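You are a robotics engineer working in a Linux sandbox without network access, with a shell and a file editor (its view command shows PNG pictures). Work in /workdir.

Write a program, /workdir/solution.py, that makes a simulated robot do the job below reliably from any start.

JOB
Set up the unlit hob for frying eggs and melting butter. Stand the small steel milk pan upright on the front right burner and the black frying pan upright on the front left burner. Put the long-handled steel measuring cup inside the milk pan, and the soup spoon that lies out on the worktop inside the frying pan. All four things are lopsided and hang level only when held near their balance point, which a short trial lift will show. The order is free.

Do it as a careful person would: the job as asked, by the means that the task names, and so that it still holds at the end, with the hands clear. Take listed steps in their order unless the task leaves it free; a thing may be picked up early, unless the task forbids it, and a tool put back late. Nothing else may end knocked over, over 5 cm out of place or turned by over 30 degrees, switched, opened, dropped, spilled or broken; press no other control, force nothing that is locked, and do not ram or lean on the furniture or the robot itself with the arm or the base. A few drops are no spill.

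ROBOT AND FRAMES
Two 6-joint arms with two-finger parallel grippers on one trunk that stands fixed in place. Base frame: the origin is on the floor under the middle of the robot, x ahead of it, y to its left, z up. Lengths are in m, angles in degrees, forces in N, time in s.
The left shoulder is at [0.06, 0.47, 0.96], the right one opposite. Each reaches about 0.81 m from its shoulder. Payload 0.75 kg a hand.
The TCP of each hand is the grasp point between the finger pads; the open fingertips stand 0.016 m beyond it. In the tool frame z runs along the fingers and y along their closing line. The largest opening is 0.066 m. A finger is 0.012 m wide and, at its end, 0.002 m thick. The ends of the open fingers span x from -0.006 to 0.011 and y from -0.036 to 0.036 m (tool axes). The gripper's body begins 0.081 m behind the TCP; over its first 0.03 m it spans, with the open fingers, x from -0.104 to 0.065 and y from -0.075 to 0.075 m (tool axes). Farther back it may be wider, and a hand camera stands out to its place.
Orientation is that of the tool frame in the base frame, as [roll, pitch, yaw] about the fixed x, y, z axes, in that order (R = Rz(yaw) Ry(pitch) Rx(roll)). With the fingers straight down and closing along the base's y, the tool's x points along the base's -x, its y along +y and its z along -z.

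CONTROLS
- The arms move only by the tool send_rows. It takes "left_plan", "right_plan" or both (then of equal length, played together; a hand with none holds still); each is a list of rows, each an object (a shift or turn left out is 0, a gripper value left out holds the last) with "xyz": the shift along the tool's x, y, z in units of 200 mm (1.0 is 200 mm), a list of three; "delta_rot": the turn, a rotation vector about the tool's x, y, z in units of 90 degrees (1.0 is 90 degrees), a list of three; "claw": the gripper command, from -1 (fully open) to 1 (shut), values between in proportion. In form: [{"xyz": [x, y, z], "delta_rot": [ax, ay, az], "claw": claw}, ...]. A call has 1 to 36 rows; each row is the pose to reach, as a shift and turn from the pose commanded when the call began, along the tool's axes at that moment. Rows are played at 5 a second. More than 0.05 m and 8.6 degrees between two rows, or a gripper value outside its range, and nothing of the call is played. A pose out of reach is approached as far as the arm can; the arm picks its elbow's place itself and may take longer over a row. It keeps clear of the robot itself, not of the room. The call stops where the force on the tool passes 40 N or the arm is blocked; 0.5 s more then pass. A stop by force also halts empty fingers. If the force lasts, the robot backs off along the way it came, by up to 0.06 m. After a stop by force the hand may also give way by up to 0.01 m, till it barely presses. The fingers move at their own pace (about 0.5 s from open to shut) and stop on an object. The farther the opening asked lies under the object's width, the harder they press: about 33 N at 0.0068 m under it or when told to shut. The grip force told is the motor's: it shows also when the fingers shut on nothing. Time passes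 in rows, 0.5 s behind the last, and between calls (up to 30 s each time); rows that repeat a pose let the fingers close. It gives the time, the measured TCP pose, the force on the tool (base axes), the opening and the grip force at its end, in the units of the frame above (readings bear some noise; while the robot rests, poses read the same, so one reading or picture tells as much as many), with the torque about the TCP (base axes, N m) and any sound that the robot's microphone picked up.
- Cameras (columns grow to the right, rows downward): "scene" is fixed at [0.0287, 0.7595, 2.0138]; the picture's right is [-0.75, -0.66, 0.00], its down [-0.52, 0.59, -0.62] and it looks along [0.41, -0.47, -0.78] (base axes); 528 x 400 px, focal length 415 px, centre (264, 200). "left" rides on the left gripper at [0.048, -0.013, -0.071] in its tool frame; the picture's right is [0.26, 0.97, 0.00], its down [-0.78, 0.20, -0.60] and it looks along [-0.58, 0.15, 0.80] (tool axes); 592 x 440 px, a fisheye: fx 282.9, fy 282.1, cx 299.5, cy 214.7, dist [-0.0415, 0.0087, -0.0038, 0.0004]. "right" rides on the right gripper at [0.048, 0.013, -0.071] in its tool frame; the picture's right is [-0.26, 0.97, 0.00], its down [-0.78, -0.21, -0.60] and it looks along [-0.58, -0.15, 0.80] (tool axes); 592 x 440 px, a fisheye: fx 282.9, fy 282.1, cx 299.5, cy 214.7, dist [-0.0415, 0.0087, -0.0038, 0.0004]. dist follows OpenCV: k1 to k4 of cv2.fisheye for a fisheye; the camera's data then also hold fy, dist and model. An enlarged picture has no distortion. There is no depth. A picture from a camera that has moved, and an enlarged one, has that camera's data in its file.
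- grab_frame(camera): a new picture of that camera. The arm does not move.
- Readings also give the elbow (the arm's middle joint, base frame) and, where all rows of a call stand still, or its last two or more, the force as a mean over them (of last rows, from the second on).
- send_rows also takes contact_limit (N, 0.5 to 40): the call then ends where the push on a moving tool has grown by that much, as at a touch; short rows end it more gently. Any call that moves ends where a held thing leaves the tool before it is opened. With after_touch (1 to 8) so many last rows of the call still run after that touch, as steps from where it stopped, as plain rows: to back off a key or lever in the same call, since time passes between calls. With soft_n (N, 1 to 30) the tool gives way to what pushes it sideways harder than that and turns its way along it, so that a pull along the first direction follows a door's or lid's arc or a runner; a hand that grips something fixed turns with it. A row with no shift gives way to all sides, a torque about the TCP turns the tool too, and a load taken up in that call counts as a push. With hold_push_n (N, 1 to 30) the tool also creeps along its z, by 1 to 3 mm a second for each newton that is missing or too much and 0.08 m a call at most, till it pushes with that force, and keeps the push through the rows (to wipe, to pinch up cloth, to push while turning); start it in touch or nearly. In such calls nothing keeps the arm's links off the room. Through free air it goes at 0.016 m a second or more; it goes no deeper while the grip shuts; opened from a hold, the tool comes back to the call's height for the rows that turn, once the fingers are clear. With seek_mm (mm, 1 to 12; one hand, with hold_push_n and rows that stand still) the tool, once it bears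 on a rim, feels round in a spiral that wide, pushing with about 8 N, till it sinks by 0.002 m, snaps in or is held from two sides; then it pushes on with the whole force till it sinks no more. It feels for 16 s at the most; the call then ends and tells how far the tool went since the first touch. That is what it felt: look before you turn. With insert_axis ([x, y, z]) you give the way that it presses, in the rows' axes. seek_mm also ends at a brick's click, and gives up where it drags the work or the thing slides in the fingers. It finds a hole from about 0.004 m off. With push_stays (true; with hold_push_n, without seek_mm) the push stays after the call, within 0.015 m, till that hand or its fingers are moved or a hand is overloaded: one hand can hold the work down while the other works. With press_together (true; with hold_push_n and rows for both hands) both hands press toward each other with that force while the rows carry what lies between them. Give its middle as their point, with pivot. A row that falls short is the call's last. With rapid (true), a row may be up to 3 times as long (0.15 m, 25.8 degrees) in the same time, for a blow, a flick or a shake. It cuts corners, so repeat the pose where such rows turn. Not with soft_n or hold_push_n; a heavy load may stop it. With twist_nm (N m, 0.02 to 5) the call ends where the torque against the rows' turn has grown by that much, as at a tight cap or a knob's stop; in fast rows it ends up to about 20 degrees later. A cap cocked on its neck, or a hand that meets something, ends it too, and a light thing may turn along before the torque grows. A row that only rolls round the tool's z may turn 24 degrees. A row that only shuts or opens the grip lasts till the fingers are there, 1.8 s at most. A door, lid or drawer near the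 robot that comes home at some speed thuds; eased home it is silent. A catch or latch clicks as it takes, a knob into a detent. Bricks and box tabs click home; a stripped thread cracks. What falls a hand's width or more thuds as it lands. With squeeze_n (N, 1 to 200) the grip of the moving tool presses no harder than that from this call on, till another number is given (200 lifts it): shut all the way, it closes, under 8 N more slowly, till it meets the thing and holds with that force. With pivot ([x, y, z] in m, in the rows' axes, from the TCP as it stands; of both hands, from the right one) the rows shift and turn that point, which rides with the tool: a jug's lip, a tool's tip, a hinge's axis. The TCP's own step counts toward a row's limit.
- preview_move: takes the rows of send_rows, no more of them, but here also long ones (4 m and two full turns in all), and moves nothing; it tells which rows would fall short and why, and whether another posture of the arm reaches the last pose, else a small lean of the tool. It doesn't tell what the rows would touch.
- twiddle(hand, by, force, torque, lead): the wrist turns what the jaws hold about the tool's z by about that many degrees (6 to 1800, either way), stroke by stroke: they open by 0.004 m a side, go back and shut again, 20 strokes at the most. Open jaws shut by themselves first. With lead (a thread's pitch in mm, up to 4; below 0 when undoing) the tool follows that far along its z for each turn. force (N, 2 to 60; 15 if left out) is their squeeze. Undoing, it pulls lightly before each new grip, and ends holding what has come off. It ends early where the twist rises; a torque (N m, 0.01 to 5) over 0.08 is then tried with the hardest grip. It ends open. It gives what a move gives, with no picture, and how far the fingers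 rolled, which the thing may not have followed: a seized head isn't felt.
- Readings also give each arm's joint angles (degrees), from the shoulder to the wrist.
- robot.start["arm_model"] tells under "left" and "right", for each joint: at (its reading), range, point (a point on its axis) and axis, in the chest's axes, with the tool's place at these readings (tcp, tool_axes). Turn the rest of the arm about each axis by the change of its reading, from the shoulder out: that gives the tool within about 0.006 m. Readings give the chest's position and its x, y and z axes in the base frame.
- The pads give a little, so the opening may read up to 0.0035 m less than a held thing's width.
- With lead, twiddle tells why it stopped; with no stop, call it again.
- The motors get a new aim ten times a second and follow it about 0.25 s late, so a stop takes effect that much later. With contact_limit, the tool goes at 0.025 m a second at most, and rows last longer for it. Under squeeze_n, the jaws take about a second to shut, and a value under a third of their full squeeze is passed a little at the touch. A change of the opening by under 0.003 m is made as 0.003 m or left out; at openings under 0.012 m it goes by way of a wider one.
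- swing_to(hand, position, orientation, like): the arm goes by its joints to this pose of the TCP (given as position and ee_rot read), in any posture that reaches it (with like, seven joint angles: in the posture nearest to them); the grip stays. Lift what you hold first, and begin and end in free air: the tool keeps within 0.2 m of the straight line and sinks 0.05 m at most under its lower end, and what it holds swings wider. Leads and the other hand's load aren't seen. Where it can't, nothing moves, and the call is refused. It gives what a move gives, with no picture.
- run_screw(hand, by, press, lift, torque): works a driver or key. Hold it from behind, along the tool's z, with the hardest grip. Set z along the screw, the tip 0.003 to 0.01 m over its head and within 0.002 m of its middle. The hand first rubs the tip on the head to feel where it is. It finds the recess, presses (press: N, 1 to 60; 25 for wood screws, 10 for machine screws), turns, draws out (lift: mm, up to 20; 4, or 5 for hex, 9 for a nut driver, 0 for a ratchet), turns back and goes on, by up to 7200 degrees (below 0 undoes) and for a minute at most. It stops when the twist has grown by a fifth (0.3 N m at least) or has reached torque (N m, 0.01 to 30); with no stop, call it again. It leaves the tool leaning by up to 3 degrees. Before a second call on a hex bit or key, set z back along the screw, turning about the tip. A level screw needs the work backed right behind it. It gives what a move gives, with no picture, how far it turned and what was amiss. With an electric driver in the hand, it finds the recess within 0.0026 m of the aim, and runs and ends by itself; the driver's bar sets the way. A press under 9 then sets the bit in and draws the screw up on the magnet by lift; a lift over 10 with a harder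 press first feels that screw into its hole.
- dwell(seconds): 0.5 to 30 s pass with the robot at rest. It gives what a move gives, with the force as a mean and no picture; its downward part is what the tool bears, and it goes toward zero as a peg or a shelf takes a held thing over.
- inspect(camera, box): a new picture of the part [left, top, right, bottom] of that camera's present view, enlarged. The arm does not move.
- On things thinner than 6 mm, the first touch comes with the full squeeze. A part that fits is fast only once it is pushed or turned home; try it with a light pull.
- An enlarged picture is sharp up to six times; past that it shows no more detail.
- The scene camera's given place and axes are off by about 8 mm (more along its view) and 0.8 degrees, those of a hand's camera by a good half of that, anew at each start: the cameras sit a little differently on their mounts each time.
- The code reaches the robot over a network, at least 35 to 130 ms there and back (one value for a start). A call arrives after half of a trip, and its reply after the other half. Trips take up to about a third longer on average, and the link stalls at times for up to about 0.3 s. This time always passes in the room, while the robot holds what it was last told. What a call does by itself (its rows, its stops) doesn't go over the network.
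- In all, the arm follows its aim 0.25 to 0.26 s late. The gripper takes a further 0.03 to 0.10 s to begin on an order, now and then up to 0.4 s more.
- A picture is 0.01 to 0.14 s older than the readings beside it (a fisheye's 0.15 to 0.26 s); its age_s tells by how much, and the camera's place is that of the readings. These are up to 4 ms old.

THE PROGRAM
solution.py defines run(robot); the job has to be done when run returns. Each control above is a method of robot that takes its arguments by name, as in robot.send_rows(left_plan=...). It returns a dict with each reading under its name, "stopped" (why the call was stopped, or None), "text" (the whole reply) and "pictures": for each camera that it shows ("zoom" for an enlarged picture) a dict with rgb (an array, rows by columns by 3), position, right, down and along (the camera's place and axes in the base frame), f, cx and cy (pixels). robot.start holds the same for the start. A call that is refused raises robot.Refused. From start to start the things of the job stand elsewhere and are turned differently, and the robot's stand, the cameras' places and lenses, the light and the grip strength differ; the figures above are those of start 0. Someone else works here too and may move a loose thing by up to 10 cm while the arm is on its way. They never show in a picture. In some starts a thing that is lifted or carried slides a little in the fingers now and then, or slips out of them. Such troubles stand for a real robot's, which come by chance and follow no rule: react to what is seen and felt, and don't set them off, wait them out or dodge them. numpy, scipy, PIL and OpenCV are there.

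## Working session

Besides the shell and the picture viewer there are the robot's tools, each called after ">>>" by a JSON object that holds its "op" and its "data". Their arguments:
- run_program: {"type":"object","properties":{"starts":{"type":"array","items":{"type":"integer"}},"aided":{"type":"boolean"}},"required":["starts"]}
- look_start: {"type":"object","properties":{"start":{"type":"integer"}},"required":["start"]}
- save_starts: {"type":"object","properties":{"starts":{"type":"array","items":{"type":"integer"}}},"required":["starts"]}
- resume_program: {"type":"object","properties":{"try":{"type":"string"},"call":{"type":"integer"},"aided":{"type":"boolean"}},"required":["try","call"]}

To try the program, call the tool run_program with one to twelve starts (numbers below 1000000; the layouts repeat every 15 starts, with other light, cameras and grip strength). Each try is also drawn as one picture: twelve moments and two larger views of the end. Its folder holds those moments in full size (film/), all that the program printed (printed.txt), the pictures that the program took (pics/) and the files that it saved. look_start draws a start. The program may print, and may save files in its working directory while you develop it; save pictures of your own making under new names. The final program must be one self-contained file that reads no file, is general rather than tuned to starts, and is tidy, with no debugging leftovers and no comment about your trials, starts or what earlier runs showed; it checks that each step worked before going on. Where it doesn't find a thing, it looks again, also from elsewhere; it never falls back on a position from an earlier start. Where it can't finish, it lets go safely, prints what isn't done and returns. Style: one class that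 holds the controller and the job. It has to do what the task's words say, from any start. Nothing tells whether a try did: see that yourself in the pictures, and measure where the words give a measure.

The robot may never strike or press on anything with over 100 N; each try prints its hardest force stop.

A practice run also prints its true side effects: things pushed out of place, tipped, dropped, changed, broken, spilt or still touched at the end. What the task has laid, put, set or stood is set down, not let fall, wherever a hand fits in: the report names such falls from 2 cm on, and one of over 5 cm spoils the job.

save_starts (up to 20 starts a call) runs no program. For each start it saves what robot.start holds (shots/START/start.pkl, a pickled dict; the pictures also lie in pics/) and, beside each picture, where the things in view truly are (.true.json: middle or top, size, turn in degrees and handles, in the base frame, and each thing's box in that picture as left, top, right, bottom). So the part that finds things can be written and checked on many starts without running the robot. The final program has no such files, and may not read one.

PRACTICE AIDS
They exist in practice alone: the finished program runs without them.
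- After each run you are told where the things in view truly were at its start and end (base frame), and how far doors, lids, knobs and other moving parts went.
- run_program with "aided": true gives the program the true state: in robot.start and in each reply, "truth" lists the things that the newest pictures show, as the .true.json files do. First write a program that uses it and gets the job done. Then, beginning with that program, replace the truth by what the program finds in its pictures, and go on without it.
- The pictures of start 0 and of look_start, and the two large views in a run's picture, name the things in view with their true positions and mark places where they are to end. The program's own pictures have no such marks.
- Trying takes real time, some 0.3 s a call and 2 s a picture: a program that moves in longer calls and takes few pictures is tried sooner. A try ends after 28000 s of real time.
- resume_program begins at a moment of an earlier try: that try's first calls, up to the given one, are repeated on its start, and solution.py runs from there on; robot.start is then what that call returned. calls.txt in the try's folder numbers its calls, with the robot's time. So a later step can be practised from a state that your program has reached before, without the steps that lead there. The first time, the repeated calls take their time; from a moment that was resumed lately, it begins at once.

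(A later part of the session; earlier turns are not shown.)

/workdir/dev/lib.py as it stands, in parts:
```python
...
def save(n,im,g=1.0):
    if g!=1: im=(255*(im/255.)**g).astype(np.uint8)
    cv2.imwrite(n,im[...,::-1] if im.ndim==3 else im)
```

>>> {"op": "run_program", "data": {"starts": [85,86,87,88,89,90,91,92,93,94,95,96]}}

```text
start 85: the program ran to its end; ended at 270 s after 284 calls; force stops 0; side effects: none; picture: runs/037_start85/film.png
truly, at the start (base frame, m): milk pan middle [0.473, -0.425, 0.959], turned 90.0 degrees; front right burner top [0.585, -0.26, 0.957], turned -90.0 degrees; frying pan middle [0.55, 0.547, 0.948], turned 90.0 degrees; front left burner top [0.585, 0.19, 0.957], turned -90.0 degrees; measuring cup middle [0.488, -0.706, 0.936], turned 108.0 degrees; soup spoon middle [0.356, 0.671, 0.919], turned 103.0 degrees; front left burner knob middle [0.448, 0.097, 0.93], turned to 0.0 degrees (shut 0.0, open 180.0); back left burner knob middle [0.448, 0.031, 0.93], turned to 0.0 degrees (shut 0.0, open 180.0); middle burner knob middle [0.448, -0.035, 0.93], turned to 0.0 degrees (shut 0.0, open 180.0); back right burner knob middle [0.448, -0.101, 0.93], turned to 0.0 degrees (shut 0.0, open 180.0); oven function knob middle [0.316, 0.035, 0.812], turned to -0.0 degrees (shut 0.0, open 180.0); front right burner knob middle [0.448, -0.167, 0.93], turned to 0.0 degrees (shut 0.0, open 180.0); front left burner cap middle [0.585, 0.19, 0.938], turned -90.0 degrees; oven temperature knob middle [0.316, -0.155, 0.812], turned to -0.0 degrees (shut 0.0, open 290.0)
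truly, at the end (base frame, m): milk pan middle [0.586, -0.182, 1.006], turned 89.0 degrees; front right burner top [0.585, -0.26, 0.957], turned -90.0 degrees; frying pan middle [0.583, 0.266, 0.995], turned 89.0 degrees; front left burner top [0.585, 0.19, 0.957], turned -90.0 degrees; measuring cup middle [0.551, -0.266, 1.0], turned -165.0 degrees; soup spoon middle [0.578, 0.192, 0.971], turned -31.0 degrees
truly, parts that move: front left burner knob turns from 0 (shut) to 180 (open) degrees: 0 at the start, 0 to 0 on the way, 0 at the end; back left burner knob turns from 0 (shut) to 180 (open) degrees: 0 at the start, 0 to 0 on the way, 0 at the end; middle burner knob turns from 0 (shut) to 180 (open) degrees: 0 at the start, 0 to 0 on the way, 0 at the end; back right burner knob turns from 0 (shut) to 180 (open) degrees: 0 at the start, 0 to 0 on the way, 0 at the end; oven function knob turns from 0 (shut) to 180 (open) degrees: -0 at the start, -0 to -0 on the way, -0 at the end; front right burner knob turns from 0 (shut) to 180 (open) degrees: 0 at the start, 0 to 0 on the way, 0 at the end; oven temperature knob turns from 0 (shut) to 290 (open) degrees: -0 at the start, -0 to -0 on the way, -0 at the end; kettle switch turns from 0 (shut) to 14 (open) degrees: 0 at the start, 0 to 0 on the way, 0 at the end

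start 86: the program ran to its end; ended at 256 s after 265 calls; force stops 0; side effects: none; picture: runs/037_start86/film.png
truly, at the start (base frame, m): milk pan middle [0.416, -0.51, 0.959], turned 174.0 degrees; front right burner top [0.585, -0.26, 0.957], turned -90.0 degrees; frying pan middle [0.55, 0.547, 0.948], turned 90.0 degrees; front left burner top [0.585, 0.19, 0.957], turned -90.0 degrees; measuring cup middle [0.368, -0.732, 0.936], turned 156.0 degrees; soup spoon middle [0.341, 0.562, 0.919], turned -77.0 degrees; front right burner knob middle [0.448, -0.167, 0.93], turned to 0.0 degrees (shut 0.0, open 180.0); back right burner knob middle [0.448, -0.101, 0.93], turned to 0.0 degrees (shut 0.0, open 180.0); front left burner knob middle [0.448, 0.097, 0.93], turned to 0.0 degrees (shut 0.0, open 180.0); middle burner knob middle [0.448, -0.035, 0.93], turned to 0.0 degrees (shut 0.0, open 180.0); back left burner knob middle [0.448, 0.031, 0.93], turned to 0.0 degrees (shut 0.0, open 180.0); oven temperature knob middle [0.316, -0.155, 0.812], turned to 0.0 degrees (shut 0.0, open 290.0); oven function knob middle [0.316, 0.035, 0.812], turned to 0.0 degrees (shut 0.0, open 180.0); front right burner cap middle [0.585, -0.26, 0.938], turned -90.0 degrees; front left burner cap middle [0.585, 0.19, 0.938], turned -90.0 degrees; right pan support middle [0.69, -0.258, 0.938], turned -90.0 degrees
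truly, at the end (base frame, m): milk pan middle [0.509, -0.257, 1.006], turned -179.0 degrees; front right burner top [0.585, -0.26, 0.957], turned -90.0 degrees; frying pan middle [0.583, 0.263, 0.995], turned 90.0 degrees; front left burner top [0.585, 0.19, 0.957], turned -90.0 degrees; measuring cup middle [0.558, -0.288, 1.0], turned -135.0 degrees; soup spoon middle [0.583, 0.186, 0.971], turned -30.0 degrees
truly, parts that move: front right burner knob turns from 0 (shut) to 180 (open) degrees: 0 at the start, 0 to 0 on the way, 0 at the end; back right burner knob turns from 0 (shut) to 180 (open) degrees: 0 at the start, 0 to 0 on the way, 0 at the end; front left burner knob turns from 0 (shut) to 180 (open) degrees: 0 at the start, 0 to 0 on the way, 0 at the end; middle burner knob turns from 0 (shut) to 180 (open) degrees: 0 at the start, 0 to 0 on the way, 0 at the end; back left burner knob turns from 0 (shut) to 180 (open) degrees: 0 at the start, 0 to 0 on the way, 0 at the end; oven temperature knob turns from 0 (shut) to 290 (open) degrees: 0 at the start, 0 to 0 on the way, 0 at the end; oven function knob turns from 0 (shut) to 180 (open) degrees: 0 at the start, 0 to 0 on the way, 0 at the end; built-in fridge door turns from 0 (shut) to 90 (open) degrees: 0 at the start, 0 to 0 on the way, 0 at the end

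start 87: the program ran to its end; ended at 285 s after 282 calls; force stops 0; side effects: none; picture: runs/037_start87/film.png
truly, at the start (base frame, m): milk pan middle [0.394, -0.491, 0.959], turned -169.0 degrees; front right burner top [0.585, -0.26, 0.957], turned -90.0 degrees; frying pan middle [0.55, 0.547, 0.948], turned 90.0 degrees; front left burner top [0.585, 0.19, 0.957], turned -90.0 degrees; measuring cup middle [0.49, -0.702, 0.936], turned -100.0 degrees; soup spoon middle [0.378, 0.681, 0.919], turned -90.0 degrees; front left burner knob middle [0.448, 0.097, 0.93], turned to 0.0 degrees (shut 0.0, open 180.0); back right burner knob middle [0.448, -0.101, 0.93], turned to 0.0 degrees (shut 0.0, open 180.0); back left burner knob middle [0.448, 0.031, 0.93], turned to 0.0 degrees (shut 0.0, open 180.0); front right burner knob middle [0.448, -0.167, 0.93], turned to 0.0 degrees (shut 0.0, open 180.0); middle burner knob middle [0.448, -0.035, 0.93], turned to 0.0 degrees (shut 0.0, open 180.0); oven temperature knob middle [0.316, -0.155, 0.812], turned to -0.0 degrees (shut 0.0, open 290.0); oven function knob middle [0.316, 0.035, 0.812], turned to -0.0 degrees (shut 0.0, open 180.0); front left burner cap middle [0.585, 0.19, 0.938], turned -90.0 degrees; front right burner cap middle [0.585, -0.26, 0.938], turned -90.0 degrees
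truly, at the end (base frame, m): milk pan middle [0.502, -0.254, 1.006], turned 176.0 degrees; front right burner top [0.585, -0.26, 0.957], turned -90.0 degrees; frying pan middle [0.595, 0.265, 0.995], turned 83.0 degrees; front left burner top [0.585, 0.19, 0.957], turned -90.0 degrees; measuring cup middle [0.599, -0.253, 0.999], turned 17.0 degrees; soup spoon middle [0.588, 0.189, 0.971], turned -35.0 degrees
truly, parts that move: front left burner knob turns from 0 (shut) to 180 (open) degrees: 0 at the start, 0 to 0 on the way, 0 at the end; back right burner knob turns from 0 (shut) to 180 (open) degrees: 0 at the start, 0 to 0 on the way, 0 at the end; back left burner knob turns from 0 (shut) to 180 (open) degrees: 0 at the start, 0 to 0 on the way, 0 at the end; front right burner knob turns from 0 (shut) to 180 (open) degrees: 0 at the start, 0 to 0 on the way, 0 at the end; middle burner knob turns from 0 (shut) to 180 (open) degrees: 0 at the start, 0 to 0 on the way, 0 at the end; oven temperature knob turns from 0 (shut) to 290 (open) degrees: -0 at the start, -0 to -0 on the way, -0 at the end; oven function knob turns from 0 (shut) to 180 (open) degrees: -0 at the start, -0 to -0 on the way, -0 at the end; built-in fridge door turns from 0 (shut) to 90 (open) degrees: 0 at the start, 0 to 0 on the way, 0 at the end

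start 88: the program ran to its end; ended at 341 s after 320 calls; force stops 0; side effects: none; picture: runs/037_start88/film.png
truly, at the start (base frame, m): milk pan middle [0.423, -0.475, 0.959], turned 90.0 degrees; front right burner top [0.535, -0.31, 0.957], turned -90.0 degrees; frying pan middle [0.5, 0.497, 0.948], turned 90.0 degrees; front left burner top [0.535, 0.14, 0.957], turned -90.0 degrees; measuring cup middle [0.342, -0.72, 0.936], turned -1.0 degrees; soup spoon middle [0.316, 0.601, 0.919], turned -74.0 degrees; back right burner knob middle [0.398, -0.151, 0.93], turned to 0.0 degrees (shut 0.0, open 180.0); front right burner knob middle [0.398, -0.217, 0.93], turned to 0.0 degrees (shut 0.0, open 180.0); middle burner knob middle [0.398, -0.085, 0.93], turned to 0.0 degrees (shut 0.0, open 180.0); back left burner knob middle [0.398, -0.019, 0.93], turned to 0.0 degrees (shut 0.0, open 180.0); front left burner knob middle [0.398, 0.047, 0.93], turned to 0.0 degrees (shut 0.0, open 180.0); oven temperature knob middle [0.266, -0.205, 0.812], turned to -0.0 degrees (shut 0.0, open 290.0); front right burner cap middle [0.535, -0.31, 0.938], turned -90.0 degrees; oven function knob middle [0.266, -0.015, 0.812], turned to 0.0 degrees (shut 0.0, open 180.0); boiled egg middle [0.752, 0.376, 1.063], turned 0.0 degrees; boiled egg middle [0.752, 0.314, 1.063], turned 0.0 degrees
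truly, at the end (base frame, m): milk pan middle [0.461, -0.304, 1.006], turned 173.0 degrees; front right burner top [0.535, -0.309, 0.957], turned -90.0 degrees; frying pan middle [0.54, 0.216, 0.995], turned 87.0 degrees; front left burner top [0.535, 0.14, 0.957], turned -90.0 degrees; measuring cup middle [0.566, -0.31, 0.999], turned -8.0 degrees; soup spoon middle [0.536, 0.141, 0.971], turned -36.0 degrees
truly, parts that move: back right burner knob turns from 0 (shut) to 180 (open) degrees: 0 at the start, 0 to 0 on the way, 0 at the end; front right burner knob turns from 0 (shut) to 180 (open) degrees: 0 at the start, 0 to 0 on the way, 0 at the end; middle burner knob turns from 0 (shut) to 180 (open) degrees: 0 at the start, 0 to 0 on the way, 0 at the end; back left burner knob turns from 0 (shut) to 180 (open) degrees: 0 at the start, 0 to 0 on the way, 0 at the end; front left burner knob turns from 0 (shut) to 180 (open) degrees: 0 at the start, 0 to 0 on the way, 0 at the end; oven temperature knob turns from 0 (shut) to 290 (open) degrees: -0 at the start, -0 to -0 on the way, -0 at the end; oven function knob turns from 0 (shut) to 180 (open) degrees: 0 at the start, 0 to 0 on the way, 0 at the end; built-in fridge door turns from 0 (shut) to 90 (open) degrees: 0 at the start, 0 to 0 on the way, 0 at the end

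start 89: the program ran to its end; ended at 269 s after 280 calls; force stops 0; side effects: none; picture: runs/037_start89/film.png
truly, at the start (base frame, m): milk pan middle [0.423, -0.375, 0.959], turned 90.0 degrees; front right burner top [0.535, -0.21, 0.957], turned -90.0 degrees; frying pan middle [0.5, 0.597, 0.948], turned 90.0 degrees; front left burner top [0.535, 0.24, 0.957], turned -90.0 degrees; measuring cup middle [0.41, -0.609, 0.936], turned 27.0 degrees; soup spoon middle [0.37, 0.7, 0.919], turned 0.0 degrees; back right burner knob middle [0.398, -0.051, 0.93], turned to 0.0 degrees (shut 0.0, open 180.0); front right burner knob middle [0.398, -0.117, 0.93], turned to 0.0 degrees (shut 0.0, open 180.0); front left burner knob middle [0.398, 0.147, 0.93], turned to 0.0 degrees (shut 0.0, open 180.0); back left burner knob middle [0.398, 0.081, 0.93], turned to 0.0 degrees (shut 0.0, open 180.0); middle burner knob middle [0.398, 0.015, 0.93], turned to 0.0 degrees (shut 0.0, open 180.0); oven temperature knob middle [0.266, -0.105, 0.812], turned to -0.0 degrees (shut 0.0, open 290.0); oven function knob middle [0.266, 0.085, 0.812], turned to -0.0 degrees (shut 0.0, open 180.0); front right burner cap middle [0.535, -0.21, 0.938], turned -90.0 degrees; front left burner cap middle [0.535, 0.24, 0.938], turned -90.0 degrees; right pan support middle [0.64, -0.208, 0.938], turned -90.0 degrees
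truly, at the end (base frame, m): milk pan middle [0.459, -0.205, 1.006], turned 176.0 degrees; frying pan middle [0.533, 0.317, 0.995], turned 89.0 degrees; front left burner top [0.535, 0.24, 0.957], turned -90.0 degrees; measuring cup middle [0.554, -0.199, 0.999], turned 30.0 degrees; soup spoon middle [0.533, 0.24, 0.971], turned 1.0 degrees
truly, parts that move: back right burner knob turns from 0 (shut) to 180 (open) degrees: 0 at the start, 0 to 0 on the way, 0 at the end; front right burner knob turns from 0 (shut) to 180 (open) degrees: 0 at the start, 0 to 0 on the way, 0 at the end; front left burner knob turns from 0 (shut) to 180 (open) degrees: 0 at the start, 0 to 0 on the way, 0 at the end; back left burner knob turns from 0 (shut) to 180 (open) degrees: 0 at the start, 0 to 0 on the way, 0 at the end; middle burner knob turns from 0 (shut) to 180 (open) degrees: 0 at the start, 0 to 0 on the way, 0 at the end; oven temperature knob turns from 0 (shut) to 290 (open) degrees: -0 at the start, -0 to -0 on the way, -0 at the end; oven function knob turns from 0 (shut) to 180 (open) degrees: -0 at the start, -0 to -0 on the way, -0 at the end; built-in fridge door turns from 0 (shut) to 90 (open) degrees: 0 at the start, 0 to 0 on the way, 0 at the end

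start 90: the program ran to its end; ended at 451 s after 477 calls; force stops 1, the hardest at 40 N; side effects: none; picture: runs/037_start90/film.png
truly, at the start (base frame, m): milk pan middle [0.443, -0.463, 0.959], turned -172.0 degrees; front right burner top [0.635, -0.21, 0.957], turned -90.0 degrees; frying pan middle [0.584, 0.501, 0.948], turned 178.0 degrees; front left burner top [0.635, 0.24, 0.957], turned -90.0 degrees; measuring cup middle [0.433, -0.644, 0.936], turned 177.0 degrees; soup spoon middle [0.598, 0.754, 0.919], turned -107.0 degrees; front left burner knob middle [0.498, 0.147, 0.93], turned to 0.0 degrees (shut 0.0, open 180.0); back left burner knob middle [0.498, 0.081, 0.93], turned to 0.0 degrees (shut 0.0, open 180.0); middle burner knob middle [0.498, 0.015, 0.93], turned to 0.0 degrees (shut 0.0, open 180.0); oven function knob middle [0.366, 0.085, 0.812], turned to -0.0 degrees (shut 0.0, open 180.0); back right burner knob middle [0.498, -0.051, 0.93], turned to 0.0 degrees (shut 0.0, open 180.0); front right burner knob middle [0.498, -0.117, 0.93], turned to 0.0 degrees (shut 0.0, open 180.0); oven temperature knob middle [0.366, -0.105, 0.812], turned to -0.0 degrees (shut 0.0, open 290.0); front left burner cap middle [0.635, 0.24, 0.938], turned -90.0 degrees
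truly, at the end (base frame, m): milk pan middle [0.558, -0.191, 1.006], turned 159.0 degrees; frying pan middle [0.557, 0.242, 0.995], turned 178.0 degrees; front left burner top [0.635, 0.24, 0.957], turned -90.0 degrees; measuring cup middle [0.592, -0.236, 1.0], turned -157.0 degrees; soup spoon middle [0.632, 0.242, 0.971], turned 146.0 degrees
truly, parts that move: front left burner knob turns from 0 (shut) to 180 (open) degrees: 0 at the start, 0 to 0 on the way, 0 at the end; back left burner knob turns from 0 (shut) to 180 (open) degrees: 0 at the start, 0 to 0 on the way, 0 at the end; middle burner knob turns from 0 (shut) to 180 (open) degrees: 0 at the start, 0 to 0 on the way, 0 at the end; oven function knob turns from 0 (shut) to 180 (open) degrees: -0 at the start, -0 to -0 on the way, -0 at the end; back right burner knob turns from 0 (shut) to 180 (open) degrees: 0 at the start, 0 to 0 on the way, 0 at the end; front right burner knob turns from 0 (shut) to 180 (open) degrees: 0 at the start, 0 to 0 on the way, 0 at the end; oven temperature knob turns from 0 (shut) to 290 (open) degrees: -0 at the start, -0 to -0 on the way, -0 at the end; kettle switch turns from 0 (shut) to 14 (open) degrees: -0 at the start, -0 to -0 on the way, -0 at the end

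start 91: the program ran to its end; ended at 285 s after 286 calls; force stops 0; side effects: none; picture: runs/037_start91/film.png
truly, at the start (base frame, m): milk pan middle [0.474, -0.535, 0.959], turned 152.0 degrees; front right burner top [0.587, -0.31, 0.957], turned -90.0 degrees; frying pan middle [0.55, 0.497, 0.948], turned 90.0 degrees; front left burner top [0.585, 0.14, 0.957], turned -90.0 degrees; measuring cup middle [0.399, -0.783, 0.936], turned 104.0 degrees; soup spoon middle [0.42, 0.6, 0.919], turned 0.0 degrees; front right burner knob middle [0.448, -0.217, 0.93], turned to 0.0 degrees (shut 0.0, open 180.0); front left burner knob middle [0.448, 0.047, 0.93], turned to 0.0 degrees (shut 0.0, open 180.0); back right burner knob middle [0.448, -0.151, 0.93], turned to 0.0 degrees (shut 0.0, open 180.0); back left burner knob middle [0.448, -0.019, 0.93], turned to 0.0 degrees (shut 0.0, open 180.0); middle burner knob middle [0.448, -0.085, 0.93], turned to 0.0 degrees (shut 0.0, open 180.0); oven temperature knob middle [0.316, -0.205, 0.812], turned to -0.0 degrees (shut 0.0, open 290.0); oven function knob middle [0.316, -0.015, 0.812], turned to -0.0 degrees (shut 0.0, open 180.0); front left burner cap middle [0.585, 0.14, 0.938], turned -90.0 degrees; front right burner cap middle [0.585, -0.31, 0.938], turned -90.0 degrees
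truly, at the end (base frame, m): milk pan middle [0.509, -0.31, 1.006], turned -179.0 degrees; front right burner top [0.587, -0.31, 0.957], turned -90.0 degrees; frying pan middle [0.586, 0.214, 0.995], turned 87.0 degrees; front left burner top [0.585, 0.14, 0.957], turned -90.0 degrees; measuring cup middle [0.559, -0.339, 1.0], turned -133.0 degrees; soup spoon middle [0.577, 0.14, 0.971], turned -32.0 degrees
truly, parts that move: front right burner knob turns from 0 (shut) to 180 (open) degrees: 0 at the start, 0 to 0 on the way, 0 at the end; front left burner knob turns from 0 (shut) to 180 (open) degrees: 0 at the start, 0 to 0 on the way, 0 at the end; back right burner knob turns from 0 (shut) to 180 (open) degrees: 0 at the start, 0 to 0 on the way, 0 at the end; back left burner knob turns from 0 (shut) to 180 (open) degrees: 0 at the start, 0 to 0 on the way, 0 at the end; middle burner knob turns from 0 (shut) to 180 (open) degrees: 0 at the start, 0 to 0 on the way, 0 at the end; oven temperature knob turns from 0 (shut) to 290 (open) degrees: -0 at the start, -0 to -0 on the way, -0 at the end; oven function knob turns from 0 (shut) to 180 (open) degrees: -0 at the start, -0 to -0 on the way, -0 at the end; built-in fridge door turns from 0 (shut) to 90 (open) degrees: 0 at the start, 0 to 0 on the way, 0 at the end

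start 92: the program ran to its end; ended at 263 s after 259 calls; force stops 0; side effects: none; picture: runs/037_start92/film.png
truly, at the start (base frame, m): milk pan middle [0.506, -0.51, 0.959], turned -5.0 degrees; front right burner top [0.585, -0.26, 0.957], turned -90.0 degrees; frying pan middle [0.55, 0.547, 0.948], turned 90.0 degrees; front left burner top [0.585, 0.19, 0.957], turned -90.0 degrees; measuring cup middle [0.468, -0.691, 0.936], turned -145.0 degrees; soup spoon middle [0.351, 0.702, 0.919], turned -72.0 degrees; front left burner knob middle [0.448, 0.097, 0.93], turned to 0.0 degrees (shut 0.0, open 180.0); back left burner knob middle [0.448, 0.031, 0.93], turned to 0.0 degrees (shut 0.0, open 180.0); middle burner knob middle [0.448, -0.035, 0.93], turned to 0.0 degrees (shut 0.0, open 180.0); oven function knob middle [0.316, 0.035, 0.812], turned to -0.0 degrees (shut 0.0, open 180.0); back right burner knob middle [0.448, -0.101, 0.93], turned to 0.0 degrees (shut 0.0, open 180.0); front left burner cap middle [0.585, 0.19, 0.938], turned -90.0 degrees; front right burner knob middle [0.448, -0.167, 0.93], turned to 0.0 degrees (shut 0.0, open 180.0); oven temperature knob middle [0.316, -0.155, 0.812], turned to -0.0 degrees (shut 0.0, open 290.0)
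truly, at the end (base frame, m): milk pan middle [0.583, -0.336, 1.006], turned -89.0 degrees; front right burner top [0.585, -0.26, 0.957], turned -90.0 degrees; frying pan middle [0.585, 0.266, 0.995], turned 89.0 degrees; front left burner top [0.585, 0.19, 0.957], turned -90.0 degrees; measuring cup middle [0.554, -0.275, 1.0], turned -146.0 degrees; soup spoon middle [0.582, 0.186, 0.971], turned -32.0 degrees
truly, parts that move: front left burner knob turns from 0 (shut) to 180 (open) degrees: 0 at the start, 0 to 0 on the way, 0 at the end; back left burner knob turns from 0 (shut) to 180 (open) degrees: 0 at the start, 0 to 0 on the way, 0 at the end; middle burner knob turns from 0 (shut) to 180 (open) degrees: 0 at the start, 0 to 0 on the way, 0 at the end; oven function knob turns from 0 (shut) to 180 (open) degrees: -0 at the start, -0 to -0 on the way, -0 at the end; back right burner knob turns from 0 (shut) to 180 (open) degrees: 0 at the start, 0 to 0 on the way, 0 at the end; front right burner knob turns from 0 (shut) to 180 (open) degrees: 0 at the start, 0 to 0 on the way, 0 at the end; oven temperature knob turns from 0 (shut) to 290 (open) degrees: -0 at the start, -0 to -0 on the way, -0 at the end; kettle switch turns from 0 (shut) to 14 (open) degrees: -0 at the start, -0 to -0 on the way, -0 at the end

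start 93: the program ran to its end; ended at 270 s after 277 calls; force stops 0; side effects: none; picture: runs/037_start93/film.png
truly, at the start (base frame, m): milk pan middle [0.393, -0.528, 0.959], turned -176.0 degrees; front right burner top [0.585, -0.31, 0.957], turned -90.0 degrees; frying pan middle [0.55, 0.497, 0.948], turned 90.0 degrees; front left burner top [0.585, 0.14, 0.957], turned -90.0 degrees; measuring cup middle [0.48, -0.723, 0.936], turned 48.0 degrees; soup spoon middle [0.372, 0.644, 0.919], turned -90.0 degrees; front right burner knob middle [0.448, -0.217, 0.93], turned to 0.0 degrees (shut 0.0, open 180.0); back right burner knob middle [0.448, -0.151, 0.93], turned to 0.0 degrees (shut 0.0, open 180.0); front left burner knob middle [0.448, 0.047, 0.93], turned to 0.0 degrees (shut 0.0, open 180.0); middle burner knob middle [0.448, -0.085, 0.93], turned to 0.0 degrees (shut 0.0, open 180.0); back left burner knob middle [0.448, -0.019, 0.93], turned to 0.0 degrees (shut 0.0, open 180.0); oven temperature knob middle [0.316, -0.205, 0.812], turned to -0.0 degrees (shut 0.0, open 290.0); oven function knob middle [0.316, -0.015, 0.812], turned to -0.0 degrees (shut 0.0, open 180.0); front left burner cap middle [0.585, 0.14, 0.938], turned -90.0 degrees; front right burner cap middle [0.585, -0.31, 0.938], turned -90.0 degrees
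truly, at the end (base frame, m): milk pan middle [0.505, -0.303, 1.006], turned 177.0 degrees; front right burner top [0.585, -0.31, 0.957], turned -90.0 degrees; frying pan middle [0.586, 0.215, 0.995], turned 89.0 degrees; front left burner top [0.585, 0.14, 0.957], turned -90.0 degrees; measuring cup middle [0.603, -0.304, 0.999], turned 13.0 degrees; soup spoon middle [0.582, 0.138, 0.971], turned -31.0 degrees
truly, parts that move: front right burner knob turns from 0 (shut) to 180 (open) degrees: 0 at the start, 0 to 0 on the way, 0 at the end; back right burner knob turns from 0 (shut) to 180 (open) degrees: 0 at the start, 0 to 0 on the way, 0 at the end; front left burner knob turns from 0 (shut) to 180 (open) degrees: 0 at the start, 0 to 0 on the way, 0 at the end; middle burner knob turns from 0 (shut) to 180 (open) degrees: 0 at the start, 0 to 0 on the way, 0 at the end; back left burner knob turns from 0 (shut) to 180 (open) degrees: 0 at the start, 0 to 0 on the way, 0 at the end; oven temperature knob turns from 0 (shut) to 290 (open) degrees: -0 at the start, -0 to -0 on the way, -0 at the end; oven function knob turns from 0 (shut) to 180 (open) degrees: -0 at the start, -0 to -0 on the way, -0 at the end; built-in fridge door turns from 0 (shut) to 90 (open) degrees: 0 at the start, 0 to 0 on the way, 0 at the end

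start 94: the program ran to its end; ended at 296 s after 295 calls; force stops 0; side effects: none; picture: runs/037_start94/film.png
truly, at the start (base frame, m): milk pan middle [0.409, -0.476, 0.959], turned 3.0 degrees; front right burner top [0.535, -0.26, 0.957], turned -90.0 degrees; frying pan middle [0.528, 0.52, 0.948], turned 92.0 degrees; front left burner top [0.535, 0.19, 0.957], turned -90.0 degrees; measuring cup middle [0.346, -0.768, 0.936], turned -166.0 degrees; soup spoon middle [0.309, 0.73, 0.919], turned 110.0 degrees; front left burner knob middle [0.398, 0.097, 0.93], turned to 0.0 degrees (shut 0.0, open 180.0); back left burner knob middle [0.398, 0.031, 0.93], turned to 0.0 degrees (shut 0.0, open 180.0); middle burner knob middle [0.398, -0.035, 0.93], turned to 0.0 degrees (shut 0.0, open 180.0); back right burner knob middle [0.398, -0.101, 0.93], turned to 0.0 degrees (shut 0.0, open 180.0); oven function knob middle [0.266, 0.035, 0.812], turned to -0.0 degrees (shut 0.0, open 180.0); front left burner cap middle [0.535, 0.19, 0.938], turned -90.0 degrees; front right burner knob middle [0.398, -0.167, 0.93], turned to 0.0 degrees (shut 0.0, open 180.0); kettle switch middle [0.622, -0.683, 0.948], turned to 0.0 degrees (shut 0.0, open 14.0); top cutlery drawer middle [0.478, -0.655, 0.775], slid to 0.0 (shut 0.0, open 0.433); left pan support middle [0.64, 0.188, 0.938], turned -90.0 degrees
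truly, at the end (base frame, m): milk pan middle [0.532, -0.335, 1.006], turned -90.0 degrees; frying pan middle [0.542, 0.266, 0.995], turned 84.0 degrees; front left burner top [0.535, 0.19, 0.957], turned -90.0 degrees; measuring cup middle [0.498, -0.268, 1.0], turned -162.0 degrees; soup spoon middle [0.535, 0.191, 0.971], turned 115.0 degrees
truly, parts that move: front left burner knob turns from 0 (shut) to 180 (open) degrees: 0 at the start, 0 to 0 on the way, 0 at the end; back left burner knob turns from 0 (shut) to 180 (open) degrees: 0 at the start, 0 to 0 on the way, 0 at the end; middle burner knob turns from 0 (shut) to 180 (open) degrees: 0 at the start, 0 to 0 on the way, 0 at the end; back right burner knob turns from 0 (shut) to 180 (open) degrees: 0 at the start, 0 to 0 on the way, 0 at the end; oven function knob turns from 0 (shut) to 180 (open) degrees: -0 at the start, -0 to -0 on the way, -0 at the end; front right burner knob turns from 0 (shut) to 180 (open) degrees: 0 at the start, 0 to 0 on the way, 0 at the end; kettle switch turns from 0 (shut) to 14 (open) degrees: 0 at the start, 0 to 0 on the way, 0 at the end; top cutlery drawer slides from 0 (shut) to 433 (open) mm: 0 at the start, 0 to 0 on the way, 0 at the end

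start 95: the program ran to its end; ended at 269 s after 275 calls; force stops 0; side effects: none; picture: runs/037_start95/film.png
truly, at the start (base frame, m): milk pan middle [0.448, -0.513, 0.959], turned -13.0 degrees; front right burner top [0.535, -0.26, 0.957], turned -90.0 degrees; frying pan middle [0.5, 0.547, 0.948], turned 90.0 degrees; front left burner top [0.535, 0.19, 0.957], turned -90.0 degrees; measuring cup middle [0.434, -0.747, 0.936], turned 12.0 degrees; soup spoon middle [0.341, 0.67, 0.919], turned -90.0 degrees; front left burner knob middle [0.398, 0.097, 0.93], turned to 0.0 degrees (shut 0.0, open 180.0); back left burner knob middle [0.398, 0.031, 0.93], turned to 0.0 degrees (shut 0.0, open 180.0); oven function knob middle [0.266, 0.035, 0.812], turned to -0.0 degrees (shut 0.0, open 180.0); front left burner cap middle [0.535, 0.19, 0.938], turned -90.0 degrees; front right burner knob middle [0.398, -0.167, 0.93], turned to 0.0 degrees (shut 0.0, open 180.0); oven temperature knob middle [0.266, -0.155, 0.812], turned to -0.0 degrees (shut 0.0, open 290.0); kettle switch middle [0.622, -0.683, 0.948], turned to 0.0 degrees (shut 0.0, open 14.0); left pan support middle [0.64, 0.188, 0.938], turned -90.0 degrees; top cutlery drawer middle [0.478, -0.655, 0.775], slid to 0.0 (shut 0.0, open 0.433); middle pan support middle [0.661, -0.035, 0.938], turned -90.0 degrees
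truly, at the end (base frame, m): milk pan middle [0.531, -0.337, 1.006], turned -88.0 degrees; frying pan middle [0.543, 0.265, 0.995], turned 84.0 degrees; front left burner top [0.535, 0.19, 0.957], turned -90.0 degrees; measuring cup middle [0.556, -0.256, 0.999], turned 17.0 degrees; soup spoon middle [0.532, 0.19, 0.971], turned -66.0 degrees
truly, parts that move: front left burner knob turns from 0 (shut) to 180 (open) degrees: 0 at the start, 0 to 0 on the way, 0 at the end; back left burner knob turns from 0 (shut) to 180 (open) degrees: 0 at the start, 0 to 0 on the way, 0 at the end; oven function knob turns from 0 (shut) to 180 (open) degrees: -0 at the start, -0 to -0 on the way, -0 at the end; front right burner knob turns from 0 (shut) to 180 (open) degrees: 0 at the start, 0 to 0 on the way, 0 at the end; oven temperature knob turns from 0 (shut) to 290 (open) degrees: -0 at the start, -0 to -0 on the way, -0 at the end; kettle switch turns from 0 (shut) to 14 (open) degrees: 0 at the start, 0 to 0 on the way, 0 at the end; top cutlery drawer slides from 0 (shut) to 433 (open) mm: 0 at the start, 0 to 0 on the way, 0 at the end; middle burner knob turns from 0 (shut) to 180 (open) degrees: 0 at the start, 0 to 0 on the way, 0 at the end

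start 96: the program ran to its end; ended at 269 s after 279 calls; force stops 0; side effects: none; picture: runs/037_start96/film.png
truly, at the start (base frame, m): milk pan middle [0.407, -0.466, 0.959], turned -178.0 degrees; front right burner top [0.585, -0.21, 0.957], turned -90.0 degrees; frying pan middle [0.55, 0.597, 0.948], turned 90.0 degrees; front left burner top [0.585, 0.24, 0.957], turned -90.0 degrees; measuring cup middle [0.375, -0.674, 0.936], turned -170.0 degrees; soup spoon middle [0.339, 0.714, 0.919], turned 98.0 degrees; back left burner knob middle [0.448, 0.081, 0.93], turned to 0.0 degrees (shut 0.0, open 180.0); front left burner knob middle [0.448, 0.147, 0.93], turned to 0.0 degrees (shut 0.0, open 180.0); middle burner knob middle [0.448, 0.015, 0.93], turned to 0.0 degrees (shut 0.0, open 180.0); back right burner knob middle [0.448, -0.051, 0.93], turned to 0.0 degrees (shut 0.0, open 180.0); oven function knob middle [0.316, 0.085, 0.812], turned to 0.0 degrees (shut 0.0, open 180.0); front right burner knob middle [0.448, -0.117, 0.93], turned to 0.0 degrees (shut 0.0, open 180.0); oven temperature knob middle [0.316, -0.105, 0.812], turned to -0.0 degrees (shut 0.0, open 290.0); front left burner cap middle [0.585, 0.24, 0.938], turned -90.0 degrees; kettle switch middle [0.672, -0.633, 0.948], turned to -0.0 degrees (shut 0.0, open 14.0); top cutlery drawer middle [0.528, -0.605, 0.775], slid to 0.0 (shut 0.0, open 0.433)
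truly, at the end (base frame, m): milk pan middle [0.51, -0.209, 1.006], turned -180.0 degrees; frying pan middle [0.585, 0.316, 0.995], turned 90.0 degrees; front left burner top [0.585, 0.24, 0.957], turned -90.0 degrees; measuring cup middle [0.561, -0.235, 1.0], turned -135.0 degrees; soup spoon middle [0.583, 0.238, 0.971], turned -16.0 degrees
truly, parts that move: back left burner knob turns from 0 (shut) to 180 (open) degrees: 0 at the start, 0 to 0 on the way, 0 at the end; front left burner knob turns from 0 (shut) to 180 (open) degrees: 0 at the start, 0 to 0 on the way, 0 at the end; middle burner knob turns from 0 (shut) to 180 (open) degrees: 0 at the start, 0 to 0 on the way, 0 at the end; back right burner knob turns from 0 (shut) to 180 (open) degrees: 0 at the start, 0 to 0 on the way, 0 at the end; oven function knob turns from 0 (shut) to 180 (open) degrees: 0 at the start, 0 to 0 on the way, 0 at the end; front right burner knob turns from 0 (shut) to 180 (open) degrees: 0 at the start, 0 to 0 on the way, 0 at the end; oven temperature knob turns from 0 (shut) to 290 (open) degrees: -0 at the start, -0 to -0 on the way, -0 at the end; kettle switch turns from 0 (shut) to 14 (open) degrees: -0 at the start, -0 to -0 on the way, -0 at the end
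```

```bash
cd /workdir && md5sum solution.py && cat dev/t54.py | head -40; echo ----; cat dev/t55.py; echo ----; cat dev/t56.py; cat runs/037_*/printed.txt | head
```

```text
d3defe41314d466ab0fcb46b75bda1a9  solution.py
import numpy as np
# start: right burner, left burner, milk (x,y,z,yaw), frying, cup, spoon
R={73:((.535,-.31),(.535,.14),(.541,-.236,1.006,86),(.536,.218,.995,89),(.556,-.315,.998,-4),(.536,.141,.971)),
74:((.535,-.21),(.535,.24),(.455,-.206,1.006,178),(.535,.316,.995,89),(.552,-.203,.999,17),(.532,.243,.971)),
75:((.635,-.21),(.635,.24),(.559,-.207,1.006,-180),(.557,.24,.995,179),(.609,-.235,1.0,-135),(.633,.235,.971)),
76:((.587,-.31),(.585,.14),(.515,-.306,1.006,-179),(.586,.214,.995,89),(.564,-.338,1.0,-132),(.582,.138,.971)),
77:((.585,-.26),(.585,.185),(.581,-.334,1.006,-90),(.585,.262,.995,88),(.553,-.281,1.0,-153),(.578,.186,.971)),
78:((.585,-.31),(.585,.14),(.589,-.383,1.006,-82),(.587,.216,.995,89),(.604,-.294,.999,38),(.584,.138,.971)),
79:((.535,-.26),(.535,.19),(.53,-.334,1.006,-92),(.535,.268,.995,89),(.502,-.267,1.0,-165),(.532,.191,.971)),
80:((.535,-.26),(.535,.19),(.529,-.337,1.006,-91),(.534,.267,.995,91),(.556,-.255,.999,11),(.532,.186,.971)),
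81:((.585,-.21),(.585,.24),(.509,-.206,1.006,178),(.584,.315,.995,89),(.556,-.24,1.0,-140),(.58,.235,.971)),
82:((.585,-.26),(.585,.19),(.507,-.259,1.006,179),(.583,.266,.995,89),(.605,-.256,.999,12),(.583,.188,.971)),
83:((.535,-.31),(.535,.14),(.454,-.31,1.006,-178),(.457,.143,.995,177),(.505,-.338,1.0,-132),(.533,.139,.971)),
84:((.535,-.26),(.535,.19),(.461,-.259,1.006,-180),(.536,.27,.995,88),(.506,-.286,1.0,-119),(.532,.189,.971))}
def bowl(p,d): a=np.radians(p[3]); return np.array(p[:2])-d*np.array([np.cos(a),np.sin(a)])
for s,(rb,lb,m,f,c,sp) in R.items():
    M,F,C=bowl(m,.075),bowl(f,.0775),bowl(c,.04)
    print(s,'mm: milk pan off burner %.0f, frying pan off burner %.0f, cup off pan middle %.0f, spoon off pan middle %.0f'%tuple(1000*np.linalg.norm(v) for v in (M-rb,F-lb,C-M,np.array(sp[:2])-F)))
----
import sys,glob,json,re
for d in sorted(glob.glob(f'/workdir/runs/{sys.argv[1]}_start*')):
    C=[l.split() for l in open(d+'/calls.txt') if l[0].isdigit()]
    s=''.join({'send_rows':'r','grab_frame':'g','inspect':'i','swing_to':'s'}.get(c[3],'?') for c in C)
    # look_around: picture without a scene close-up, a move, a picture, a close-up
    print(d.split('/')[-1],[(C[m.start()][0],C[m.start()][1]) for m in re.finditer(r'rgr+gi',s)], 'surveys',len(re.findall(r'(sg){5}',s)))
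----
import sys,glob,re,json,os
from PIL import Image, ImageDraw
run=sys.argv[1]; rows=[]
for d in sorted(glob.glob(f'/workdir/runs/{run}_start*')):
    C=[l.split() for l in open(d+'/calls.txt') if l[0].isdigit()]
    s=''.join({'send_rows':'r','grab_frame':'g','inspect':'i','swing_to':'s'}.get(c[3],'?') for c in C)
    G=[k for k,c in enumerate(s) if c=='g']
    P=sorted(p for p in glob.glob(d+'/pics/*.png') if not p.endswith('zoom.png') and not os.path.basename(p).startswith('000'))
    assert len(P)==len(G),(len(P),len(G))
    for m in re.finditer(r'rgr+gi',s):
        k=G.index(m.start()+1)
        rows.append((d.split('start')[-1],[(C[G[j]][1],P[j]) for j in (k-2,k-1,k)]))
W,H=266,198
im=Image.new('RGB',(W*6,H*((len(rows)+1)//2)))
for r,(s,ps) in enumerate(rows):
    for c,(t,p) in enumerate(ps):
        x,y=(r%2*3+c)*W,r//2*H
        im.paste(Image.open(p).resize((W,H)).point(lambda v:int(255*(v/255)**0.65)),(x,y)); ImageDraw.Draw(im).text((x+3,y+3),f'{s} t={t}',fill='yellow')
im.save(f'/workdir/pics/regrips_{run}.png')
```

View /workdir/runs/037_start90/film.png

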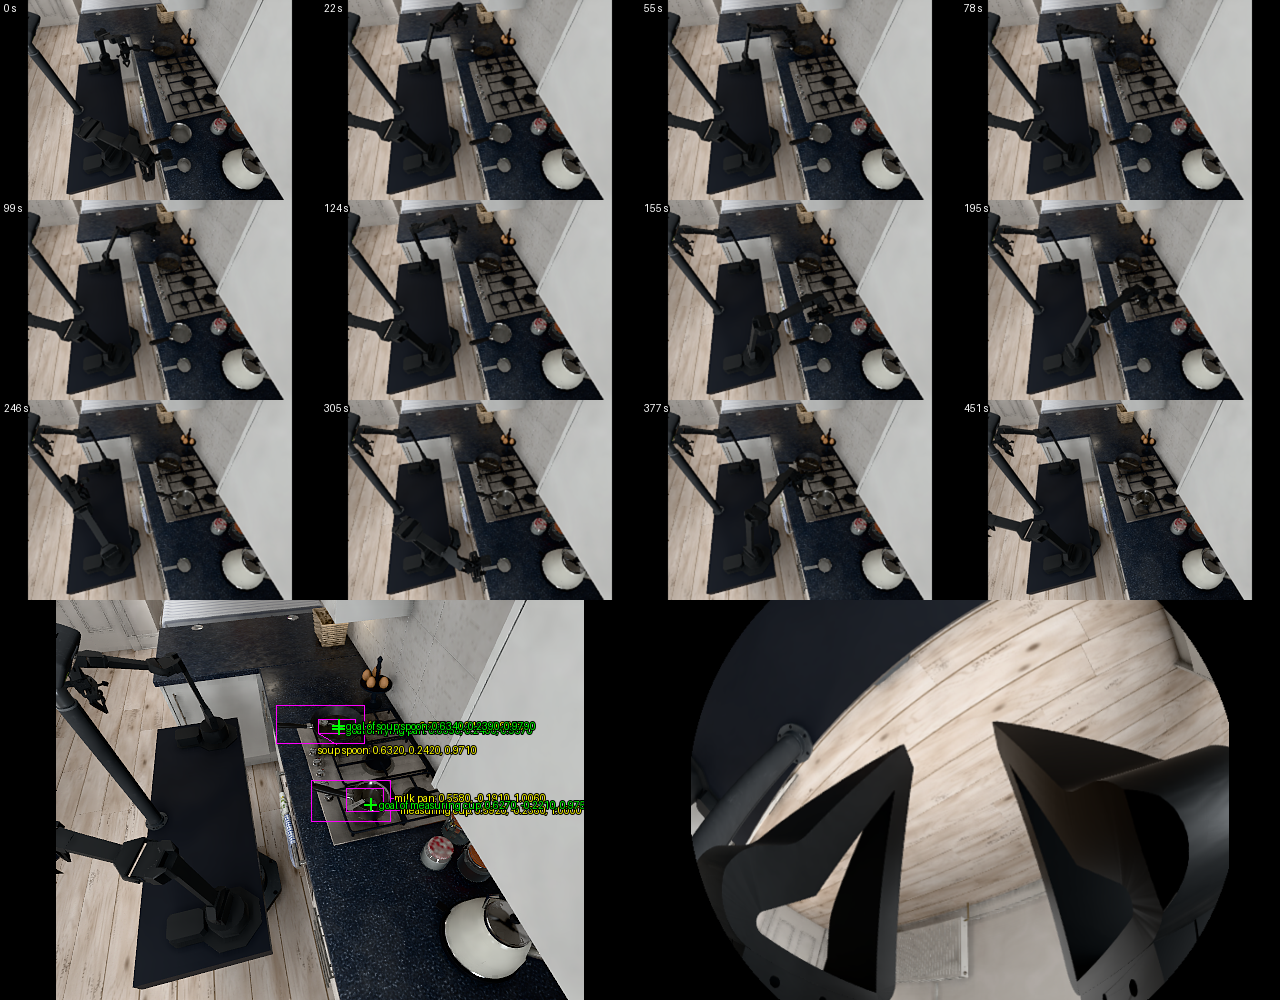

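```bash
cd /workdir && cat > dev/t59.py <<'EOF'
import numpy as np
R={85:((.585,-.26),(.585,.19),(.586,-.182,1.006,89),(.583,.266,.995,89),(.551,-.266,1.0,-165),(.578,.192,.971)),
86:((.585,-.26),(.585,.19),(.509,-.257,1.006,-179),(.583,.263,.995,90),(.558,-.288,1.0,-135),(.583,.186,.971)),
87:((.585,-.26),(.585,.19),(.502,-.254,1.006,176),(.595,.265,.995,83),(.599,-.253,.999,17),(.588,.189,.971)),
88:((.535,-.309),(.535,.14),(.461,-.304,1.006,173),(.54,.216,.995,87),(.566,-.31,.999,-8),(.536,.141,.971)),
89:((.535,-.21),(.535,.24),(.459,-.205,1.006,176),(.533,.317,.995,89),(.554,-.199,.999,30),(.533,.24,.971)),
90:((.635,-.21),(.635,.24),(.558,-.191,1.006,159),(.557,.242,.995,178),(.592,-.236,1.0,-157),(.632,.242,.971)),
91:((.587,-.31),(.585,.14),(.509,-.31,1.006,-179),(.586,.214,.995,87),(.559,-.339,1.0,-133),(.577,.14,.971)),
92:((.585,-.26),(.585,.19),(.583,-.336,1.006,-89),(.585,.266,.995,89),(.554,-.275,1.0,-146),(.582,.186,.971)),
93:((.585,-.31),(.585,.14),(.505,-.303,1.006,177),(.586,.215,.995,89),(.603,-.304,.999,13),(.582,.138,.971)),
94:((.535,-.26),(.535,.19),(.532,-.335,1.006,-90),(.542,.266,.995,84),(.498,-.268,1.0,-162),(.535,.191,.971)),
95:((.535,-.26),(.535,.19),(.531,-.337,1.006,-88),(.543,.265,.995,84),(.556,-.256,.999,17),(.532,.19,.971)),
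96:((.585,-.21),(.585,.24),(.51,-.209,1.006,-180),(.585,.316,.995,90),(.561,-.235,1.0,-135),(.583,.238,.971))}
def bowl(p,d): a=np.radians(p[3]); return np.array(p[:2])-d*np.array([np.cos(a),np.sin(a)])
for s,(rb,lb,m,f,c,sp) in R.items():
    M,F,C=bowl(m,.075),bowl(f,.0775),bowl(c,.04)
    print(s,'mm: milk off burner %.0f, frying off burner %.0f, cup off middle %.0f, spoon off middle %.0f'%tuple(1000*np.linalg.norm(v) for v in (M-rb,F-lb,C-M,np.array(sp[:2])-F)))
EOF
python3 dev/t59.py; python3 dev/t55.py 037
cat > dev/t60.py <<'EOF'
import sys,glob,os,json
from PIL import Image, ImageDraw
d=f'/workdir/runs/{sys.argv[1]}'; t0,t1=float(sys.argv[2]),float(sys.argv[3]); cols=int(sys.argv[4]) if len(sys.argv)>4 else 7
C=[l.split() for l in open(d+'/calls.txt') if l[0].isdigit()]
G=[c for c in C if c[3]=='grab_frame']
P=sorted(p for p in glob.glob(d+'/pics/*.png') if not p.endswith('zoom.png') and not os.path.basename(p).startswith('000'))
assert len(P)==len(G),(len(P),len(G))
S=[(c,p) for c,p in zip(G,P) if t0<=float(c[1])<=t1]
W=1568//cols; H=W*440//592
im=Image.new('RGB',(W*cols,H*((len(S)+cols-1)//cols)))
for k,(c,p) in enumerate(S):
    x,y=k%cols*W,k//cols*H
    im.paste(Image.open(p).resize((W,H)).point(lambda v:int(255*(v/255)**0.65)),(x,y)); ImageDraw.Draw(im).text((x+3,y+3),f'#{c[0]} t={c[1]}',fill='yellow')
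im.save('/workdir/pics/strip.png'); print(len(S))
EOF
python3 dev/t60.py 037_start90 160 420 8; grep -v -E "^[0-9]+ [0-9.]+ s [a-z_]+$" runs/037_start90/calls.txt | head
```

```text
85 mm: milk off burner 3, frying off burner 4, cup off middle 5, spoon off middle 5
86 mm: milk off burner 4, frying off burner 5, cup off middle 5, spoon off middle 1
87 mm: milk off burner 8, frying off burner 2, cup off middle 17, spoon off middle 3
88 mm: milk off burner 4, frying off burner 2, cup off middle 13, spoon off middle 2
89 mm: milk off burner 1, frying off burner 3, cup off middle 17, spoon off middle 1
90 mm: milk off burner 11, frying off burner 1, cup off middle 3, spoon off middle 4
91 mm: milk off burner 3, frying off burner 5, cup off middle 3, spoon off middle 6
92 mm: milk off burner 3, frying off burner 2, cup off middle 10, spoon off middle 3
93 mm: milk off burner 6, frying off burner 3, cup off middle 17, spoon off middle 3
94 mm: milk off burner 3, frying off burner 2, cup off middle 6, spoon off middle 2
95 mm: milk off burner 7, frying off burner 2, cup off middle 12, spoon off middle 4
96 mm: milk off burner 1, frying off burner 2, cup off middle 5, spoon off middle 2
037_start85 [] surveys 2
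037_start86 [] surveys 2
037_start87 [('101', '103.5')] surveys 2
037_start88 [('170', '199.6'), ('235', '267.9')] surveys 2
037_start89 [('91', '91.4')] surveys 2
037_start90 [('190', '199.2'), ('271', '292.1'), ('384', '376.8'), ('390', '388.7')] surveys 2
037_start91 [('192', '208.6')] surveys 2
037_start92 [] surveys 2
037_start93 [('141', '167.4')] surveys 2
037_start94 [('97', '103.8')] surveys 2
037_start95 [] surveys 2
037_start96 [('83', '93.2')] surveys 2
60
```

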